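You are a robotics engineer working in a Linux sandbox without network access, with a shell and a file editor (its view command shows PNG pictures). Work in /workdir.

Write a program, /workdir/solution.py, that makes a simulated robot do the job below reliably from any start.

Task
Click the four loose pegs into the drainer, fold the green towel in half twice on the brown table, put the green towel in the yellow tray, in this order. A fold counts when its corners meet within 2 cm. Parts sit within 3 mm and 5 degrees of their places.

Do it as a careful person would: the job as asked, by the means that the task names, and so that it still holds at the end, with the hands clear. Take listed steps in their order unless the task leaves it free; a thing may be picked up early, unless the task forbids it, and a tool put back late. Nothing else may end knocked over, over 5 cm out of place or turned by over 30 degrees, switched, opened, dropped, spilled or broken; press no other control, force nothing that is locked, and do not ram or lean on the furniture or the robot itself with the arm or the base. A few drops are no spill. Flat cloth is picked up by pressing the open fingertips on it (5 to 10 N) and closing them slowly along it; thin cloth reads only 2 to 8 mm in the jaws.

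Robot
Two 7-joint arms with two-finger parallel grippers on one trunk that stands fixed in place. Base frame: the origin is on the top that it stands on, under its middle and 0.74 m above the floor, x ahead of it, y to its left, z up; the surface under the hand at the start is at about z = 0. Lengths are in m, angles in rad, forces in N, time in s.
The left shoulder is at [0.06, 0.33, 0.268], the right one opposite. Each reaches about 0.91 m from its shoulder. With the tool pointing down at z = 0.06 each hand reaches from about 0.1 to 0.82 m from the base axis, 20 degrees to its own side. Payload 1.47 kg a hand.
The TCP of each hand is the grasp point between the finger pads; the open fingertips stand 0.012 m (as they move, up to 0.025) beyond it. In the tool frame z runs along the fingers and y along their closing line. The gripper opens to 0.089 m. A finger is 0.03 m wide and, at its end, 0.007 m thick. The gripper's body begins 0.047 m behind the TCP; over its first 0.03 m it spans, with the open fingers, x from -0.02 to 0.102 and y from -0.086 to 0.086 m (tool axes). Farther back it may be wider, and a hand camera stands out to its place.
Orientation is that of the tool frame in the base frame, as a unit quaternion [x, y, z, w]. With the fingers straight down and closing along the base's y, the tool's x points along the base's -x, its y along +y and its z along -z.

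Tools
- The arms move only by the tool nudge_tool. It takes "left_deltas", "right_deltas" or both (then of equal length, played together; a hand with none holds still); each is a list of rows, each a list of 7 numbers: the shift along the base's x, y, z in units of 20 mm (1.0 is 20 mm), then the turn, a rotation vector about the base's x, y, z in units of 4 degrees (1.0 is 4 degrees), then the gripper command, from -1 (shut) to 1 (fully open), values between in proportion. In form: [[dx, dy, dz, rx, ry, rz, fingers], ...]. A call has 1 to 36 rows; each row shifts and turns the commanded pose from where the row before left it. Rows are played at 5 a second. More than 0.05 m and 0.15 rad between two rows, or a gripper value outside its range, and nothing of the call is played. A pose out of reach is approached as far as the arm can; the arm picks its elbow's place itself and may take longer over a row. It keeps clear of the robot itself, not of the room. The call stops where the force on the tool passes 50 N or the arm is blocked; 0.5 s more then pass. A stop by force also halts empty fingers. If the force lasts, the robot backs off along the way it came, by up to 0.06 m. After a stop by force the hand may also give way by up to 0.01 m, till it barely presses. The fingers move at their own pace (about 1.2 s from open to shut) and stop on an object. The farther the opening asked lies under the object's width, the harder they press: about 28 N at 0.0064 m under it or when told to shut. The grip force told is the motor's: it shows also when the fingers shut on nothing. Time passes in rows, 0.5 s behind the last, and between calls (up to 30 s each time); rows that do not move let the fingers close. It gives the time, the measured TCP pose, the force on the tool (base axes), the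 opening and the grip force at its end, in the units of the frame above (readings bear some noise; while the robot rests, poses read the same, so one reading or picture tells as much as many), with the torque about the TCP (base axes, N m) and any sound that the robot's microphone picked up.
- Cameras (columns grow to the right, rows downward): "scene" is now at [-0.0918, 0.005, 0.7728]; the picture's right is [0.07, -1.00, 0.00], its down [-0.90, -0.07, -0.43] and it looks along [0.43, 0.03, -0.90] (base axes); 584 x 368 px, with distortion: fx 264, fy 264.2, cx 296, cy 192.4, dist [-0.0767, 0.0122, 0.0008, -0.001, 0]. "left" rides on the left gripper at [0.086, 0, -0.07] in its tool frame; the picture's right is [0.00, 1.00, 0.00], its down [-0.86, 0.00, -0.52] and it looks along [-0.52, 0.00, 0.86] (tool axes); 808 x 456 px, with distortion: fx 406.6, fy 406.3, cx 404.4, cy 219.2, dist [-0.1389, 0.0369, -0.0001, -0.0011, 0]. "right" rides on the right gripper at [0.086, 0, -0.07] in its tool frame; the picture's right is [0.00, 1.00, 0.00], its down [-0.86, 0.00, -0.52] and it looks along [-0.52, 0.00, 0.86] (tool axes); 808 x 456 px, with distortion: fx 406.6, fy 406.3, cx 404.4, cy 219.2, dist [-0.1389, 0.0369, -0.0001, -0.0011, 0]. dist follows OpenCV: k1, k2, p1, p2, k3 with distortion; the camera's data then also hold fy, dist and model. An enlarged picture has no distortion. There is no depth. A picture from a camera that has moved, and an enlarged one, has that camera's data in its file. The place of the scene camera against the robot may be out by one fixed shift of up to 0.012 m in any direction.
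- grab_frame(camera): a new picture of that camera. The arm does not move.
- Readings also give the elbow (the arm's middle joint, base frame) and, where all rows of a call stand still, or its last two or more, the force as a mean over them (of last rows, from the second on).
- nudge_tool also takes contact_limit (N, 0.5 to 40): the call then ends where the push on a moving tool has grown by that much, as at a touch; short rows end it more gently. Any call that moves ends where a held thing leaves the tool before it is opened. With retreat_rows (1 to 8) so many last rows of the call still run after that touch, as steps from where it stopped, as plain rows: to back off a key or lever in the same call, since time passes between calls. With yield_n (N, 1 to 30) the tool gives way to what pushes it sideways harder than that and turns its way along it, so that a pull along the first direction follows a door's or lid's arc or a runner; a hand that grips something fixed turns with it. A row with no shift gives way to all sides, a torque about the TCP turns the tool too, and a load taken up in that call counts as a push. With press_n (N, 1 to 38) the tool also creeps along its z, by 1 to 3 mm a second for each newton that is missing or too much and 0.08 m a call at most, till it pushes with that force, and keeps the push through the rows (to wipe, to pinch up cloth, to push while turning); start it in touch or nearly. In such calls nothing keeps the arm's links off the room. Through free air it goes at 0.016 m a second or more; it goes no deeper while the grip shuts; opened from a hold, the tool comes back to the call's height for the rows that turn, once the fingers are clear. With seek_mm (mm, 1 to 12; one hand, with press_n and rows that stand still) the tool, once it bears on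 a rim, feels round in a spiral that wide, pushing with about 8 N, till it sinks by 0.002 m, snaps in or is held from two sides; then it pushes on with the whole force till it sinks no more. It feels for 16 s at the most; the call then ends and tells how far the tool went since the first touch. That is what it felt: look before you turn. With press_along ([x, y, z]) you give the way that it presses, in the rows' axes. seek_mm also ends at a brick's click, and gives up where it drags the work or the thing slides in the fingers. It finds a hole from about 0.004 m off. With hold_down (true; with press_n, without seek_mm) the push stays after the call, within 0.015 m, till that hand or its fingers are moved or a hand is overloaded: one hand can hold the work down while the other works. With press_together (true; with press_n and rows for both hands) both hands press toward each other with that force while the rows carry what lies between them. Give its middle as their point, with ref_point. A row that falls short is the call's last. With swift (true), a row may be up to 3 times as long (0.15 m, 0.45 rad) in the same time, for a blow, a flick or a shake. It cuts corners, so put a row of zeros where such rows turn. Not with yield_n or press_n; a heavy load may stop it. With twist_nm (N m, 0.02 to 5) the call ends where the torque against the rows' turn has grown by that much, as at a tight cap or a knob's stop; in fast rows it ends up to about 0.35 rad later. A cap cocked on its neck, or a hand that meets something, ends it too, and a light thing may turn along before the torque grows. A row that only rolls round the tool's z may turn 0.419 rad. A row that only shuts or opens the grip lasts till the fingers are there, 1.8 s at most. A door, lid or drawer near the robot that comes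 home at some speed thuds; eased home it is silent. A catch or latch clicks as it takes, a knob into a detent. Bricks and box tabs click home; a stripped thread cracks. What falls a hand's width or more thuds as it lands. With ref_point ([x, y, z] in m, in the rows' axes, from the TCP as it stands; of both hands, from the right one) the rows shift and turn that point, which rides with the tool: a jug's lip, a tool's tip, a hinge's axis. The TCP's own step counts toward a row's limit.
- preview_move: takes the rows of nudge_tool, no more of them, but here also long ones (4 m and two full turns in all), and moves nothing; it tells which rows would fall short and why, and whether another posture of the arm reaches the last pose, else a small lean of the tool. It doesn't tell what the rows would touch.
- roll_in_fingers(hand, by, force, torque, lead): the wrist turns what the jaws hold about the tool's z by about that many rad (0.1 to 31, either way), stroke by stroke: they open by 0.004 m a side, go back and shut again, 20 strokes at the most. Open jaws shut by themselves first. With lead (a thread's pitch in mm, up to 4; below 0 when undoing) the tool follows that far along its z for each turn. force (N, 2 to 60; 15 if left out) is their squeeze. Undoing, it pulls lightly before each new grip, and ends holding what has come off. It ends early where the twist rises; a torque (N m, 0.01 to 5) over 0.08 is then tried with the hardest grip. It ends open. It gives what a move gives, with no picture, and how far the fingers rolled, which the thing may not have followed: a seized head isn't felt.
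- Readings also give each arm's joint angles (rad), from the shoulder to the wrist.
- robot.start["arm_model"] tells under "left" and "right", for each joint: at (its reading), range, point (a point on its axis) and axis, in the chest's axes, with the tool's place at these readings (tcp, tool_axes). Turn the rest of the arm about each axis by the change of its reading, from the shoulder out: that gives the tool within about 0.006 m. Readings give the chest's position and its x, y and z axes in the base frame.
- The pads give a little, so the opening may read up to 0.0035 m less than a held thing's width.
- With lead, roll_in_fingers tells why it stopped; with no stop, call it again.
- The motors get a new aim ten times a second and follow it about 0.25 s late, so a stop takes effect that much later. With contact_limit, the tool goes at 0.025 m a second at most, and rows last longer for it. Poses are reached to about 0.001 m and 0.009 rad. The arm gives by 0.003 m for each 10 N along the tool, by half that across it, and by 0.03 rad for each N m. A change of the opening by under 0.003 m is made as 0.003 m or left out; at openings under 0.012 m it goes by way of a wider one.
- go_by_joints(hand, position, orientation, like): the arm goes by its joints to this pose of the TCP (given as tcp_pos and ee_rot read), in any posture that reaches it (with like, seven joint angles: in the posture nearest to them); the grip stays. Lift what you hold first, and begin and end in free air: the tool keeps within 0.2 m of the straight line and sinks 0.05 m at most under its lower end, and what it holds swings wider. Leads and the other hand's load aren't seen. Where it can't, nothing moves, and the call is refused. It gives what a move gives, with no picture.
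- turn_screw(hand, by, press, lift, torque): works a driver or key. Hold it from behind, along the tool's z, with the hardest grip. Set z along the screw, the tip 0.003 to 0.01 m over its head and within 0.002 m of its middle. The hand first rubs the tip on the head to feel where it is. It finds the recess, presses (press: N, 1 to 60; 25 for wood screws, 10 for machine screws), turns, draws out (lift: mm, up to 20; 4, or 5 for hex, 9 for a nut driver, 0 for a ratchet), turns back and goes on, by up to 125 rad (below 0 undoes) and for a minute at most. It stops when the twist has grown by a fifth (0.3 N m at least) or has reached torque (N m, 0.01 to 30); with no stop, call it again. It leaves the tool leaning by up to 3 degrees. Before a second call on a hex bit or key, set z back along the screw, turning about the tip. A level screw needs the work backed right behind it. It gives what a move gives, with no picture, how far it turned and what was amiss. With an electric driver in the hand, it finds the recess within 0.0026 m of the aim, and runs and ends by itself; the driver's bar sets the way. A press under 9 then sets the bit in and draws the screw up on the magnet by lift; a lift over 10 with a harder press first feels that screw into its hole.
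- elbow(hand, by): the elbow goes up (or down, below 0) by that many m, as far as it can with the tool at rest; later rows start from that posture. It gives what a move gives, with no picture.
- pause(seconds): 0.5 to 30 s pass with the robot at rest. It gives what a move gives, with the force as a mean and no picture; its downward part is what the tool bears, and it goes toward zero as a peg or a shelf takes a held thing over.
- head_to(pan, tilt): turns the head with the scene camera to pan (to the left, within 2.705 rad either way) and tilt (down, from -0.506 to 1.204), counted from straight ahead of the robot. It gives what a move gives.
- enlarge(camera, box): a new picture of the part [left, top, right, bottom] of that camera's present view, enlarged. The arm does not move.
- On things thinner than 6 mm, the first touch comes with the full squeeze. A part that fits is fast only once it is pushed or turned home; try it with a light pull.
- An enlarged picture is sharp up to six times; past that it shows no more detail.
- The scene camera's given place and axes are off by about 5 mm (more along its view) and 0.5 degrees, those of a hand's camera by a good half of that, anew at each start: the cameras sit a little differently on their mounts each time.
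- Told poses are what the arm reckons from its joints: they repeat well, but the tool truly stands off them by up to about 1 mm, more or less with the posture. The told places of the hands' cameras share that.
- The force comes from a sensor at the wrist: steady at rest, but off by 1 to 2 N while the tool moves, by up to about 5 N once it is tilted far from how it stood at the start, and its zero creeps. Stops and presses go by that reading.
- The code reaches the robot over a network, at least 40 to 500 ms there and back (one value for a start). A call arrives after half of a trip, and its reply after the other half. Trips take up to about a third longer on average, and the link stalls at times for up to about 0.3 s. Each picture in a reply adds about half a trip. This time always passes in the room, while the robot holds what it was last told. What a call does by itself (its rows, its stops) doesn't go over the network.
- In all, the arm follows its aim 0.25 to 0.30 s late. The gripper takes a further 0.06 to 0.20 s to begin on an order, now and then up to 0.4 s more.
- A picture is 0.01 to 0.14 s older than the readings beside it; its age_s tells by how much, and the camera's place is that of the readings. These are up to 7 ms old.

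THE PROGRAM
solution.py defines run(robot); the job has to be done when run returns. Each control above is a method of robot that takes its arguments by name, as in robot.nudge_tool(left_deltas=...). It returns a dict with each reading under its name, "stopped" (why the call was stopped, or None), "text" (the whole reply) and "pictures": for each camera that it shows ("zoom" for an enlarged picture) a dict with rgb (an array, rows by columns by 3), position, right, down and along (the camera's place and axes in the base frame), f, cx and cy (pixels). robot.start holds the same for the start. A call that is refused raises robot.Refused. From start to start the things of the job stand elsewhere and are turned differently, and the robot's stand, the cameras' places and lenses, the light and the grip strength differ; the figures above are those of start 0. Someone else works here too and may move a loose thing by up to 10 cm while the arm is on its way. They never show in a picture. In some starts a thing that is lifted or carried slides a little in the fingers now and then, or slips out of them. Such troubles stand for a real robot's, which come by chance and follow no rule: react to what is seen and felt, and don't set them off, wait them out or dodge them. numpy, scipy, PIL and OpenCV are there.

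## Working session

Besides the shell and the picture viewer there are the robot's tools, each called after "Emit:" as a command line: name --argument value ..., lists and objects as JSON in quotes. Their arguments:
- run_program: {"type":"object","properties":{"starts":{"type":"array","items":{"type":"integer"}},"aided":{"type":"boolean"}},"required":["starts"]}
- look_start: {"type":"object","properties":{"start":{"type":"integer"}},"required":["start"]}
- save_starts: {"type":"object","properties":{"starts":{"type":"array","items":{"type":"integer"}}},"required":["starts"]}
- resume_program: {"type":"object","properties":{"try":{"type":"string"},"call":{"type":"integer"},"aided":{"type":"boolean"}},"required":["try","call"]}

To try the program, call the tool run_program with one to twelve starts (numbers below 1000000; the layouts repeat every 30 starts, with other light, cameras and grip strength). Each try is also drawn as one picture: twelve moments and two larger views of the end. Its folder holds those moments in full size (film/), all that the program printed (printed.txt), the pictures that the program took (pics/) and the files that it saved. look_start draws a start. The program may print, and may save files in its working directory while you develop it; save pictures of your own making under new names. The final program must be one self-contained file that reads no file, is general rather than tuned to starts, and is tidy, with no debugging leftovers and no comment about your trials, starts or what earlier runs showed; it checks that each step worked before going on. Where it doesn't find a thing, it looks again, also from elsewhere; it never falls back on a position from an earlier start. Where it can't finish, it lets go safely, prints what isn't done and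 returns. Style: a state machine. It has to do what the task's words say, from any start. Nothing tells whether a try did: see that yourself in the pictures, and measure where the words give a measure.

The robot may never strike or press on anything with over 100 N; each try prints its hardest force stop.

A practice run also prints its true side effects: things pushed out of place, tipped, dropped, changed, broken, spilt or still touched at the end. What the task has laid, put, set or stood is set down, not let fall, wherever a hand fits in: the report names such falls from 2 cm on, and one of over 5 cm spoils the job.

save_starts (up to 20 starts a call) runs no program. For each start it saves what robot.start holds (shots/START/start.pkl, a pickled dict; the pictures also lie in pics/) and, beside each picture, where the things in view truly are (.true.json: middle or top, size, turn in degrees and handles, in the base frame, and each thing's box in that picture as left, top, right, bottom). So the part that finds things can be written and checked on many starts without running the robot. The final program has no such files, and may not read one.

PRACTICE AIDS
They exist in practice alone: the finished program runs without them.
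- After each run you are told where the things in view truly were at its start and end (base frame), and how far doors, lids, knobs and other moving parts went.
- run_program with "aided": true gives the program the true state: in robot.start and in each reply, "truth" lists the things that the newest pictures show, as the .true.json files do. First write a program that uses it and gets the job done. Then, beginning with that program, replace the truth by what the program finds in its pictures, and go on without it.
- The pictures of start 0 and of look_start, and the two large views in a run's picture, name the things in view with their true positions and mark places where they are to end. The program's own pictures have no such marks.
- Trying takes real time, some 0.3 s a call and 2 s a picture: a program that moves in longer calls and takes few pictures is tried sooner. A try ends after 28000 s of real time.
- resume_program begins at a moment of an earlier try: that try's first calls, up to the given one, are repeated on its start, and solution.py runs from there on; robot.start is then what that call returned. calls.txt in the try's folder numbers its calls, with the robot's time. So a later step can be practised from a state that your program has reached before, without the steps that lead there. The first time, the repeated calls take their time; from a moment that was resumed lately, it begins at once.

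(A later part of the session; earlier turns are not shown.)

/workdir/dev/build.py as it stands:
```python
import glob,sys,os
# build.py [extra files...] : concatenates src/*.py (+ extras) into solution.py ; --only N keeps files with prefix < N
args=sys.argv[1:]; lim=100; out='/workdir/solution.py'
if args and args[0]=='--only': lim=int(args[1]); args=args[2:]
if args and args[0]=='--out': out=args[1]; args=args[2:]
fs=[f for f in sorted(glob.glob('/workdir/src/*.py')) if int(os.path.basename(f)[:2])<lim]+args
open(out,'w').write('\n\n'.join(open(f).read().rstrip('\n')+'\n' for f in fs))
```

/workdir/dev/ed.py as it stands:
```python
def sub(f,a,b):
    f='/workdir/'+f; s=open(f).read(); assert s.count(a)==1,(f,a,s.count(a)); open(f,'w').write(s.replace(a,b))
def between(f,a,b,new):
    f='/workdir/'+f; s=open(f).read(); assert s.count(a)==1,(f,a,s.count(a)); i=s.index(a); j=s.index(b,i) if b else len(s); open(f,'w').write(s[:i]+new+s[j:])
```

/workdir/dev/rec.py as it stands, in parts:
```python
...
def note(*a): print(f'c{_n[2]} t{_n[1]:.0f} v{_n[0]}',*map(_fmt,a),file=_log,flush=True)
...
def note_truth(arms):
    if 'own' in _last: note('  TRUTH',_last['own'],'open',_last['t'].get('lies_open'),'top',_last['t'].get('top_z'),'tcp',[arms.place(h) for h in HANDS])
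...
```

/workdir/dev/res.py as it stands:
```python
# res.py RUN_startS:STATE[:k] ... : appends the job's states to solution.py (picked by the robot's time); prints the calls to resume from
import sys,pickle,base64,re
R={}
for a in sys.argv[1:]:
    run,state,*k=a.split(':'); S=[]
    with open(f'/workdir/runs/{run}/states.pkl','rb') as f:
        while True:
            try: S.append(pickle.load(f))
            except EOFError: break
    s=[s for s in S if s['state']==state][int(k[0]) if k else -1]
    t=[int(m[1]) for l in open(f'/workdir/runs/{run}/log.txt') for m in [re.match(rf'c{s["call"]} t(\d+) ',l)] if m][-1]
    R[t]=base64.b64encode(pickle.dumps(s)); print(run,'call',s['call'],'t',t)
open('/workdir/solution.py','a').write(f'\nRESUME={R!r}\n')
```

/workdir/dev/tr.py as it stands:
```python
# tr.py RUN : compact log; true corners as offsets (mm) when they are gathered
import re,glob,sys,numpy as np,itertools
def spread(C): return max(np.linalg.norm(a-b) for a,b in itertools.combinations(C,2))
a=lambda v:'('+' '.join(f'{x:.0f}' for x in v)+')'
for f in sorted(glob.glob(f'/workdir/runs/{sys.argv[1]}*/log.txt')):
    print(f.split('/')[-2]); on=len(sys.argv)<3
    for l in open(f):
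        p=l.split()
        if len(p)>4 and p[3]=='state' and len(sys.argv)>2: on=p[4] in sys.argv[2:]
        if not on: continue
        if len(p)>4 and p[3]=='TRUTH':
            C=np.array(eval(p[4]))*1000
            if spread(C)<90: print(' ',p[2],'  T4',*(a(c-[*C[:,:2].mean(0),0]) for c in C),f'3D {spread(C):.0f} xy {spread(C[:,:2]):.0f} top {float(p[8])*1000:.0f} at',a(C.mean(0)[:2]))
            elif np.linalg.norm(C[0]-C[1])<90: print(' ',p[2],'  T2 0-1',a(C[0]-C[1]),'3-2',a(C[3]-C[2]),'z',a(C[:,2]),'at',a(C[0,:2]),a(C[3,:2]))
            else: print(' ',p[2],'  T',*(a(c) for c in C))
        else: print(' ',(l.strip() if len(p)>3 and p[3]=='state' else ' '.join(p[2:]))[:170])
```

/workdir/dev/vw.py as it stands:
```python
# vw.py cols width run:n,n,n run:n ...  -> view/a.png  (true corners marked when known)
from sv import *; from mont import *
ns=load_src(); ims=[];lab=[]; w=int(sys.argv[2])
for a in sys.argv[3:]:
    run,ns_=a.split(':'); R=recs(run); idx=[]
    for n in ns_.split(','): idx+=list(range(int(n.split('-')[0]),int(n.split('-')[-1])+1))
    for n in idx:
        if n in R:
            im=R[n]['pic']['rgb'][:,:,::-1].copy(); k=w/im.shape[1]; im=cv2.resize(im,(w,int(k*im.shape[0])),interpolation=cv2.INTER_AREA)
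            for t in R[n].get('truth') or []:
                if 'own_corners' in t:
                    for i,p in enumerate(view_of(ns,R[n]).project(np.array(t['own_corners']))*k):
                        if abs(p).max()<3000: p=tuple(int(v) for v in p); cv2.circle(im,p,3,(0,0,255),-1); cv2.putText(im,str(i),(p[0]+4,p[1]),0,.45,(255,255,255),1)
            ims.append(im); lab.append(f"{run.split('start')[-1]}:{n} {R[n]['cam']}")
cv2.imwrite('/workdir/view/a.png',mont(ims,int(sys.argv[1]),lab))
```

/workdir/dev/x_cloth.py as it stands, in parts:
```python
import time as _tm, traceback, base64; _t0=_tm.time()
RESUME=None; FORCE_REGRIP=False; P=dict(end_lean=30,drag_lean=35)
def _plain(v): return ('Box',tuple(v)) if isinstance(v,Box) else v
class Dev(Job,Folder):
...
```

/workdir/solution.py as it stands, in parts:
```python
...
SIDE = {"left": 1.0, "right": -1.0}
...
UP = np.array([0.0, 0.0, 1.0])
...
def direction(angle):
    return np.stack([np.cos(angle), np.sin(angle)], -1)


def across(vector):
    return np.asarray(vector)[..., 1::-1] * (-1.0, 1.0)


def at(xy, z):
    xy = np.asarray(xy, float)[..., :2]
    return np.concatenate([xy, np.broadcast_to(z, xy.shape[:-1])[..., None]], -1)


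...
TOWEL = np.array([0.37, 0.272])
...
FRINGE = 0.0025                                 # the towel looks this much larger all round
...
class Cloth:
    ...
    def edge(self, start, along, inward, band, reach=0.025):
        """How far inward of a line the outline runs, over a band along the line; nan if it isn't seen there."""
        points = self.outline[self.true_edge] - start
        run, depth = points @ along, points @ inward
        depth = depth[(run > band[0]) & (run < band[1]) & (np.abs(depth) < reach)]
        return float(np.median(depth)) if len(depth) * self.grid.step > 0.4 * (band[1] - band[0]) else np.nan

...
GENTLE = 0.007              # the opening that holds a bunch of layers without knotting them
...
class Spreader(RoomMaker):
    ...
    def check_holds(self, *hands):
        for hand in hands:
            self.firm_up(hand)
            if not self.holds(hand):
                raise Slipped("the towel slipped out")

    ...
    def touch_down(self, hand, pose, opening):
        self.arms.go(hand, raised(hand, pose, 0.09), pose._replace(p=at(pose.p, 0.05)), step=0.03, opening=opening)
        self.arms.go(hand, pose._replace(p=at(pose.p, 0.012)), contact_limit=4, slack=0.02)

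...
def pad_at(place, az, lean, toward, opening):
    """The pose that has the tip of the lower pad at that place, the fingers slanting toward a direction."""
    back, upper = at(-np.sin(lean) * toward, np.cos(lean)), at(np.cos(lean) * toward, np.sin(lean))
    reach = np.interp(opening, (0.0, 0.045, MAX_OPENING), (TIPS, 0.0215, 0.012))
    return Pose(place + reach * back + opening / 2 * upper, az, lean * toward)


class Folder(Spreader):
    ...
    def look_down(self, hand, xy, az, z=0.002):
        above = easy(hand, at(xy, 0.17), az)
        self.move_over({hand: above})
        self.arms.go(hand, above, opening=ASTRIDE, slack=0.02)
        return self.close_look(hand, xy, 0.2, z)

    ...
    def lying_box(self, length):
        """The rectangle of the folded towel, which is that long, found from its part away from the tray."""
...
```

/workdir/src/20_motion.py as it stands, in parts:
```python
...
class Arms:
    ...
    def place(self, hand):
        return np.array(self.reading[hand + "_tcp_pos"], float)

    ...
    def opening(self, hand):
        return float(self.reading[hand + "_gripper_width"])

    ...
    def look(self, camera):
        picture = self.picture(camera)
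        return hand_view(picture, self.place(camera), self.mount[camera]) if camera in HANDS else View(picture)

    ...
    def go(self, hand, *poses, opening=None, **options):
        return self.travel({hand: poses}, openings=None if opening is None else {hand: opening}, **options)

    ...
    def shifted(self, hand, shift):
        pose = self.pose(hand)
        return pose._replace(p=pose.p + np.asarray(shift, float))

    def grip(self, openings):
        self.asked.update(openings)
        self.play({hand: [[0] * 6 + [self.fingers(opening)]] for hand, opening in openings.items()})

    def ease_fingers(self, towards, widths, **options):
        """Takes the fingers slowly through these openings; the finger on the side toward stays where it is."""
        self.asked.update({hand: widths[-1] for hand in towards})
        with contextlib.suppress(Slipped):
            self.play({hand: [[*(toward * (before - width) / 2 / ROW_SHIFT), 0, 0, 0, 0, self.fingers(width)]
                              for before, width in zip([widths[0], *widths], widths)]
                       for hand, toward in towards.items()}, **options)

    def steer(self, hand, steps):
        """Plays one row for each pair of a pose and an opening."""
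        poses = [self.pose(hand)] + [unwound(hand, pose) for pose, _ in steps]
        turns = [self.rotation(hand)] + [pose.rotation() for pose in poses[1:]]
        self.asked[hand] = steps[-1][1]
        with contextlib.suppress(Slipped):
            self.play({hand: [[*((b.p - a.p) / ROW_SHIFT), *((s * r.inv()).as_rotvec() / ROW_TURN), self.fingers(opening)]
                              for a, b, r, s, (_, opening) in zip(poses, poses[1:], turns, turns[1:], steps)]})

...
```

View /workdir/view/a.png

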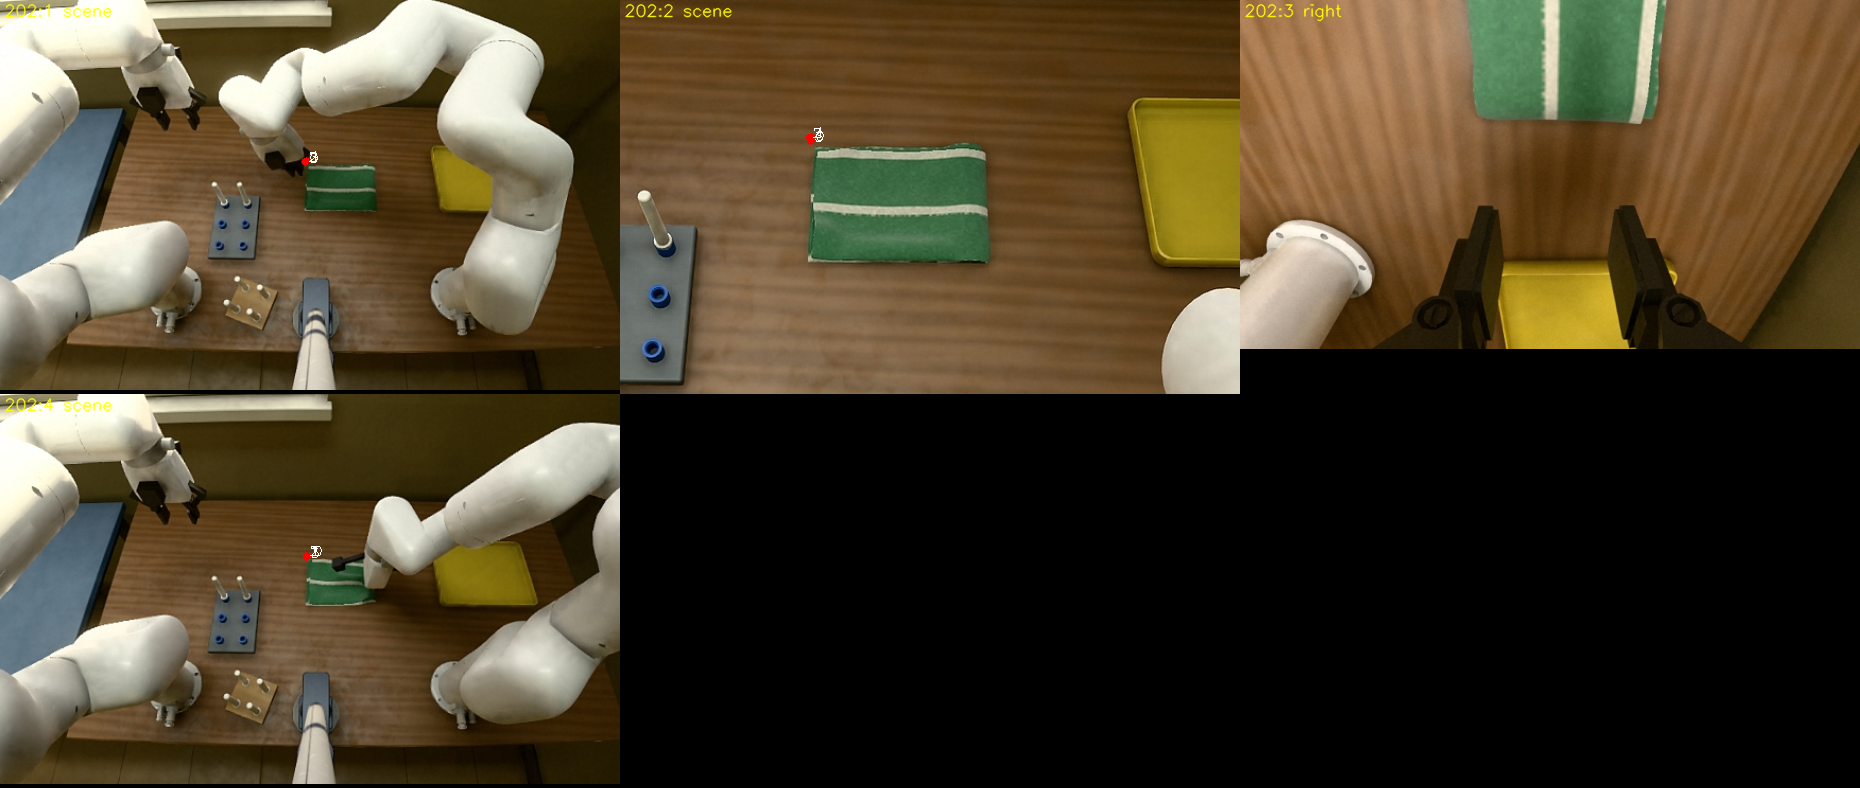

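```bash
cd /workdir; grep -h nipped runs/051*/log.txt | grep "left right" | cut -c1-200; grep -h "nipped" runs/051_start20[26]/log.txt | cut -c1-150
```

```text
c110 t224 v23 nipped (left right) (0.0256 0.0258 0.005 0.005 0.0047 0.0047) w (0.0025 0.0025) ([0.3098,-0.0227,0.0263] [0.3084,-0.3661,0.027])
c304 t497 v59 nipped (left right) (0.0256 0.0254 0.0068 0.0072 0.0065 0.0068) w (0.0025 0.0025) ([0.2883,0.0517,0.0262] [0.2847,-0.2936,0.0271])
c122 t216 v25 nipped (left right) (0.0255 0.0256 0.0059 0.0063 0.0056 0.0053) w (0.0024 0.0024) ([0.3167,0.0733,0.0267] [0.3146,-0.2675,0.0268])
c144 t244 v29 nipped (left right) (0.0257 0.0259 0.0056 0.0056 0.005 0.005) w (0.0023 0.0023) ([0.3208,-0.028,0.0267] [0.3163,-0.3708,0.0273])
c131 t248 v27 nipped (left right) (0.0256 0.0257 0.0066 0.0066 0.0062 0.007) w (0.0023 0.0023) ([0.3202,0.0675,0.0264] [0.3031,-0.2727,0.0271])
c155 t270 v32 nipped (left right) (0.0257 0.0253 0.0055 0.0068 0.0051 0.0076) w (0.0025 0.0025) ([0.3171,0.0759,0.0265] [0.3018,-0.2676,0.0267])
c160 t280 v32 nipped (left right) (0.026 0.0258 0.006 0.0069 0.0056 0.0064) w (0.0024 0.0024) ([0.3177,0.0794,0.0266] [0.303,-0.263,0.0275])
c193 t360 v38 nipped (left right) (0.0257 0.0256 0.0063 0.0057 0.0061 0.0053) w (0.0023 0.0023) ([0.3201,0.0744,0.0262] [0.3051,-0.2677,0.0267])
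c39 t64 v10 nipped (right) (0.0268 0.0097 0.0084 0.0072) w (0.0036) ([0.1685,-0.1018,0.0595])
c52 t91 v12 nipped (left) (0.0274 0.0076 0.0068) w (0.004) ([0.4071,-0.0737,0.0288])
c72 t126 v16 nipped (right) (0.0257 0.0061 0.004) w (0.0025) ([0.3316,-0.2094,0.0267])
c86 t153 v18 nipped (left) (0.0278 0.0104 0.0101 0.0065) w (0.0029) ([0.3921,-0.1013,0.0545])
c118 t207 v25 nipped (right) (0.0257 0.0065 0.0065) w (0.0025) ([0.3979,-0.2456,0.0267])
c127 t221 v26 nipped (left) (0.0257 0.008 0.0072) w (0.0025) ([0.3771,0.0879,0.027])
c155 t270 v32 nipped (left right) (0.0257 0.0253 0.0055 0.0068 0.0051 0.0076) w (0.0025 0.0025) ([0.3171,0.0759,0.0265] [0.3018,-0.2676,0.0267])
c197 t348 v44 nipped (right) (0.0259 0.0091 0.0072) w (0.0072) ([0.3331,-0.1246,0.0276])
c38 t66 v10 nipped (right) (0.029 0.0097 0.0071) w (0.0071) ([0.2537,-0.009,0.0322])
c51 t95 v12 nipped (left) (0.0283 0.0076 0.0071) w (0.0043) ([0.4002,-0.0518,0.0287])
c71 t127 v16 nipped (right) (0.0261 0.0069 0.006) w (0.0024) ([0.3095,0.0614,0.027])
c84 t156 v18 nipped (left) (0.0256 0.0069 0.006) w (0.0024) ([0.3481,0.0046,0.0266])
c103 t188 v21 nipped (right) (0.0256 0.0069 0.0056) w (0.0024) ([0.286,-0.2549,0.0279])
c123 t219 v25 nipped (right) (0.0267 0.0064 0.0056) w (0.0024) ([0.3378,-0.2611,0.0282])
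c132 t233 v26 nipped (left) (0.0269 0.006 0.0052) w (0.0024) ([0.3007,0.0745,0.0282])
c160 t280 v32 nipped (left right) (0.026 0.0258 0.006 0.0069 0.0056 0.0064) w (0.0024 0.0024) ([0.3177,0.0794,0.0266] [0.303,-0.263,0.0275])
c202 t354 v44 nipped (right) (0.0264 0.0092 0.008) w (0.008) ([0.3439,-0.1216,0.0282])
```

```bash
cd /workdir; python - <<'EOF'
import sys; sys.path.insert(0,'dev')
from ed import *
sub('src/20_motion.py','''    def steer(self, hand, steps):''','''    def steer(self, hand, steps, **options):''')
sub('src/20_motion.py','''for a, b, r, s, (_, opening) in zip(poses, poses[1:], turns, turns[1:], steps)]})''','''for a, b, r, s, (_, opening) in zip(poses, poses[1:], turns, turns[1:], steps)]},
                      **options)''')
EOF
cat > dev/x_c.py <<'EOF'
STOP_AT=('carry','tidy_up'); 
def carry(self):
    arms, hand = self.arms, self.tray_hand
    packet = self.lying_box(TOWEL[0] / 2)
    back = -SIDE[hand] * direction(packet.yaw)
    fold, az = packet.centre - packet.size[0] / 2 * back, packet.yaw - np.pi / 2
    fold = fold + (self.look_down(hand, fold, az).edge(fold, across(back), back, (-0.02, 0.02)) + FRINGE) * back
    note('fold', fold)
    def astride(w):
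        lean = np.arcsin(C['thick'] / (w + 0.007))
        return pad_at(at(fold + (C['inner'] - w * np.cos(lean)) * back, 0.007 * np.sin(lean)), az, lean, back, w)
    self.touch_down(hand, astride(C['opening']), C['opening'])
    z0 = arms.place(hand)[2] - astride(C['opening']).p[2]; note('down', z0)
    arms.look(hand)
    arms.steer(hand, [(astride(w)._replace(p=astride(w).p + z0 * UP), w) for w in [C['opening'], *np.arange(C['opening'], 0.0115, -0.004), GENTLE]], press_n=C['press'], press_along=[0,0,-1])
    note('closed', arms.opening(hand), arms.place(hand) - astride(0.01).p)
    arms.look(hand); note_truth(arms)
    arms.go(hand, arms.shifted(hand, 0.004 * UP), slack=0.02)
    arms.grip({hand: 0.0}); note('w', arms.opening(hand))
    self.check_holds(hand)
    ahead, lean = direction(self.tray.yaw), np.radians(C['drag_lean'])
    ahead = ahead * np.sign(ahead @ -back)
    places = [(arms.place(hand)[:2] - 0.02 * back, 0.02, 1.0), *((self.tray.centre + run * ahead, z, 1.0) for run, z in
                                                                  ((-0.17, 0.036), (-0.07, 0.036), (0.055, 0.012)))]
    way = [pad_at(at(xy, z), az, share * lean, -ahead, 0.008) for xy, z, share in places]
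    arms.go(hand, *way[:3], step=0.012)
    arms.look(hand); note_truth(arms)
    arms.go(hand, *way[3:], step=0.012)
    arms.look(hand); note_truth(arms)
    self.check_holds(hand)
    arms.ease_fingers({hand: -ahead}, np.linspace(0.012, 0.05, 6))
    arms.go(hand, arms.shifted(hand, at(0.008 * ahead, 0.015)), arms.shifted(hand, at(0.02 * ahead, 0.07)), step=0.01)
    self.look_down(hand, self.tray.centre + 0.06 * ahead, az)
    note_truth(arms)
Dev.carry = carry
C = dict(inner=0.054, thick=0.005, opening=0.068, press=10, drag_lean=15)
EOF
cat > dev/c.sh <<'EOF'
cd /workdir; python dev/build.py dev/rec.py dev/x_cloth.py dev/x_c.py; python dev/res.py 051_start202:carry 051_start206:carry 051_start193:carry 051_start195:carry >/dev/null; [ -n "$1" ] && echo "C.update($1)" >> solution.py; python -m py_compile solution.py
EOF
sh dev/c.sh
```

```text
(no output)
```

Emit:
resume_program --try "051_start202" --call 183 --aided true

```text
start 202: the program ran to its end; ended at 361 s after 25 calls; force stops 0; side effects: none; picture: runs/053_start202/film.png
truly, at the start (base frame, m): drainer peg middle [0.021, 0.176, 0.061], turned -109.0 degrees; drainer peg middle [0.068, 0.16, 0.061], turned -109.0 degrees; drainer peg middle [0.004, 0.129, 0.061], turned -109.0 degrees; drainer peg middle [0.051, 0.113, 0.061], turned -109.0 degrees; green towel middle [0.25, -0.082, 0.021], its own corners [[0.157, -0.08, 0.001], [0.245, -0.133, 0.001], [0.377, -0.078, 0.001], [0.288, -0.133, 0.003]], 20% lying open; yellow tray top [0.29, -0.394, 0.004], turned 115.0 degrees; glassware drainer middle [0.225, 0.205, 0.064], turned -90.0 degrees; yellow tray middle [0.29, -0.394, 0.011], turned -65.0 degrees
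truly, at the end (base frame, m): drainer peg middle [0.021, 0.176, 0.061], turned -109.0 degrees; drainer peg middle [0.068, 0.16, 0.061], turned -109.0 degrees; drainer peg middle [0.004, 0.129, 0.061], turned -109.0 degrees; drainer peg middle [0.051, 0.113, 0.061], turned -109.0 degrees; green towel middle [0.376, -0.426, 0.008], its own corners [[0.438, -0.362, 0.009], [0.431, -0.346, 0.015], [0.439, -0.326, 0.023], [0.435, -0.327, 0.017]], 27% lying open; brown table top [0.285, -0.08, 0.0], turned 90.0 degrees; yellow tray top [0.369, -0.452, 0.004], turned 180.0 degrees; yellow tray middle [0.369, -0.452, 0.011], turned 0.0 degrees; glassware drainer middle [0.225, 0.205, 0.064], turned -90.0 degrees; peg block middle [0.036, 0.145, 0.01], turned -109.0 degrees
```

```bash
cd /workdir; python dev/tr.py 053; cd dev; python vw.py 3 620 053_start202:3-8
```

```text
053_start202
  c185 t322 v1 state carry 3
  v2   T4 (-4 -2 7) (2 -2 5) (3 2 2) (-2 0 1) 3D 9 xy 8 top 20 at (410 24)
  v2 box ([0.3337,-0.07] 1.56 [0.1939,0.1474])
  v3 fold [0.3327,-0.1546]
  v3 down 0.002469
  v4 closed 0.0123 [0.0005,-0.0029,0.0006]
  v5   T4 (-2 -12 7) (1 -1 10) (3 7 2) (-2 5 1) 3D 20 xy 20 top 25 at (412 47)
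  v5 w 0.0112
  v6   T4 (2 -24 5) (-4 -7 11) (4 16 1) (-1 14 1) 3D 40 xy 40 top 54 at (436 -219)
  v7   T4 (2 -22 9) (-5 -5 15) (3 14 23) (-1 13 17) 3D 39 xy 36 top 31 at (436 -340)
  v8   T4 (2 -22 9) (-5 -6 15) (3 14 23) (-1 13 17) 3D 39 xy 36 top 24 at (436 -340)
```

View /workdir/view/a.png

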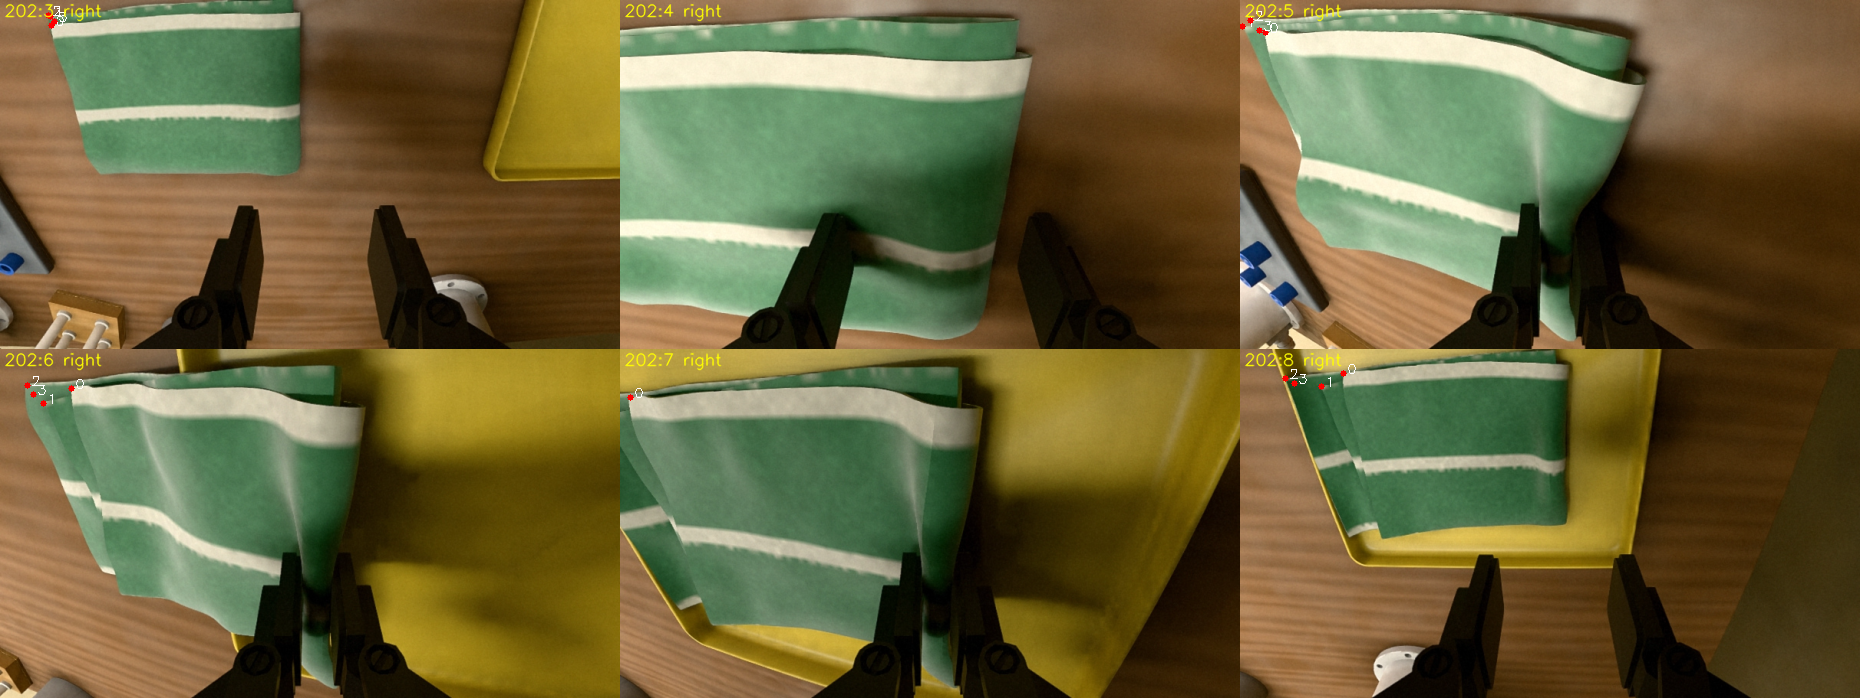

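```bash
cd /workdir
for s in 184 188 200 209 195 193; do python dev/tr.py 051_start$s fold_once fold_twice | head -9; grep -h " plan " runs/051_start$s/log.txt; done; cd dev; python vw.py 4 470 051_start184:24,25,26,28 051_start188:60,61,62,64 051_start200:28,29,30,32 051_start209:39,40,41,42
```

```text
051_start184
  c110 t224 v23 state fold_once 403
  v24 elbow right -0.08181 [-0.081,-0.3921,0.523] [-0.08,-0.3629,0.5289] [0.,-0.0002,-0.0003]
  c117 t240 v25 state fold_twice 447
  v26   T2 0-1 (6 5 0) 3-2 (5 3 -2) z (1 1 31 29) at (411 -71) (408 -422)
  v26 box ([0.335,-0.2116] 1.516 [0.312,0.1431])
  v27 strip end right [0.3588,-0.0713]
  v28 strip end right [0.3623,-0.4254]
  v28 overhang 0.002
c10 t14 v5 plan 0.46 -0.195 tray ([0.293,-0.475] 0.4587 [0.26,0.2]) -> [0.368,-0.555]
051_start188
  c304 t497 v59 state fold_once 965
  c310 t509 v61 state fold_twice 1000
  v62   T2 0-1 (9 -2 10) 3-2 (7 2 -1) z (36 26 2 1) at (388 106) (386 -242)
  v62 box ([0.3262,-0.1032] 1.56 [0.3059,0.1341])
  v63 strip end left [0.3329,-0.2428]
  v64 strip end left [0.3382,0.1063]
  v64 overhang -0.003
  v64 SETBACK the towel's end does not lie on the tray's rim
c104 t125 v23 plan 0.4361 -0.12 tray ([0.247,0.059] 3.092 [0.26,0.2]) -> [0.3441,0.24]
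051_start200
  c131 t248 v27 state fold_once 547
  c137 t261 v29 state fold_twice 588
  v30   T2 0-1 (18 24 13) 3-2 (8 -3 1) z (35 22 1 2) at (401 -323) (412 13)
  v30 box ([0.3427,-0.1232] 1.529 [0.3023,0.1344])
  v31 strip end right [0.357,0.0172]
  v32 strip end right [0.3441,-0.3316]
  v32 overhang -0.0005
  v32 SETBACK the towel's end does not lie on the tray's rim
c10 t12 v5 plan 0.46 -0.1 tray ([0.301,-0.403] 0.2693 [0.26,0.2]) -> [0.368,-0.46]
051_start209
  c193 t360 v38 state fold_once 833
  c199 t374 v40 state fold_twice 877
  v41   T2 0-1 (-2 6 16) 3-2 (28 5 9) z (42 26 1 10) at (401 -322) (406 28)
  v41 box ([0.363,-0.1082] 1.571 [0.3075,0.138])
  v42 strip end right [nan,nan]
  v42 SETBACK the folded towel's end was not found
  v43   T2 0-1 (-2 6 16) 3-2 (28 5 9) z (42 26 1 10) at (401 -322) (406 28)
c10 t12 v5 plan 0.46 -0.095 tray ([0.296,-0.284] 2.573 [0.26,0.2]) -> [0.368,-0.455]
051_start195
  c144 t244 v29 state fold_once 535
  v30 elbow right -0.08014 [-0.0812,-0.389,0.5232] [-0.079,-0.358,0.5301] [0.0001,-0.0003,-0.0002]
  c151 t257 v31 state fold_twice 577
  v32   T2 0-1 (-6 -8 -3) 3-2 (-7 0 0) z (21 24 1 1) at (402 -445) (404 -82)
  v32 box ([0.3401,-0.2243] 1.561 [0.2901,0.1343])
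  v33 strip end right [0.3602,-0.0806]
  v34 strip end right [0.3566,-0.4398]
  v34 overhang 0.0095
c10 t12 v5 plan 0.46 -0.2 tray ([0.291,-0.437] 0.2593 [0.26,0.2]) -> [0.368,-0.56]
051_start193
  c122 t216 v25 state fold_once 452
  c128 t230 v27 state fold_twice 488
  v28   T2 0-1 (7 -6 0) 3-2 (13 -3 0) z (27 27 1 1) at (413 -342) (416 25)
  v28 box ([0.3525,-0.1195] 1.571 [0.285,0.135])
  v29 strip end right [0.3625,0.0265]
  v30 strip end right [0.3595,-0.3385]
  v30 overhang 0.0155
  v31 end held 0.0028
c10 t12 v5 plan 0.46 -0.095 tray ([0.274,-0.447] 2.982 [0.26,0.2]) -> [0.368,-0.455]
```

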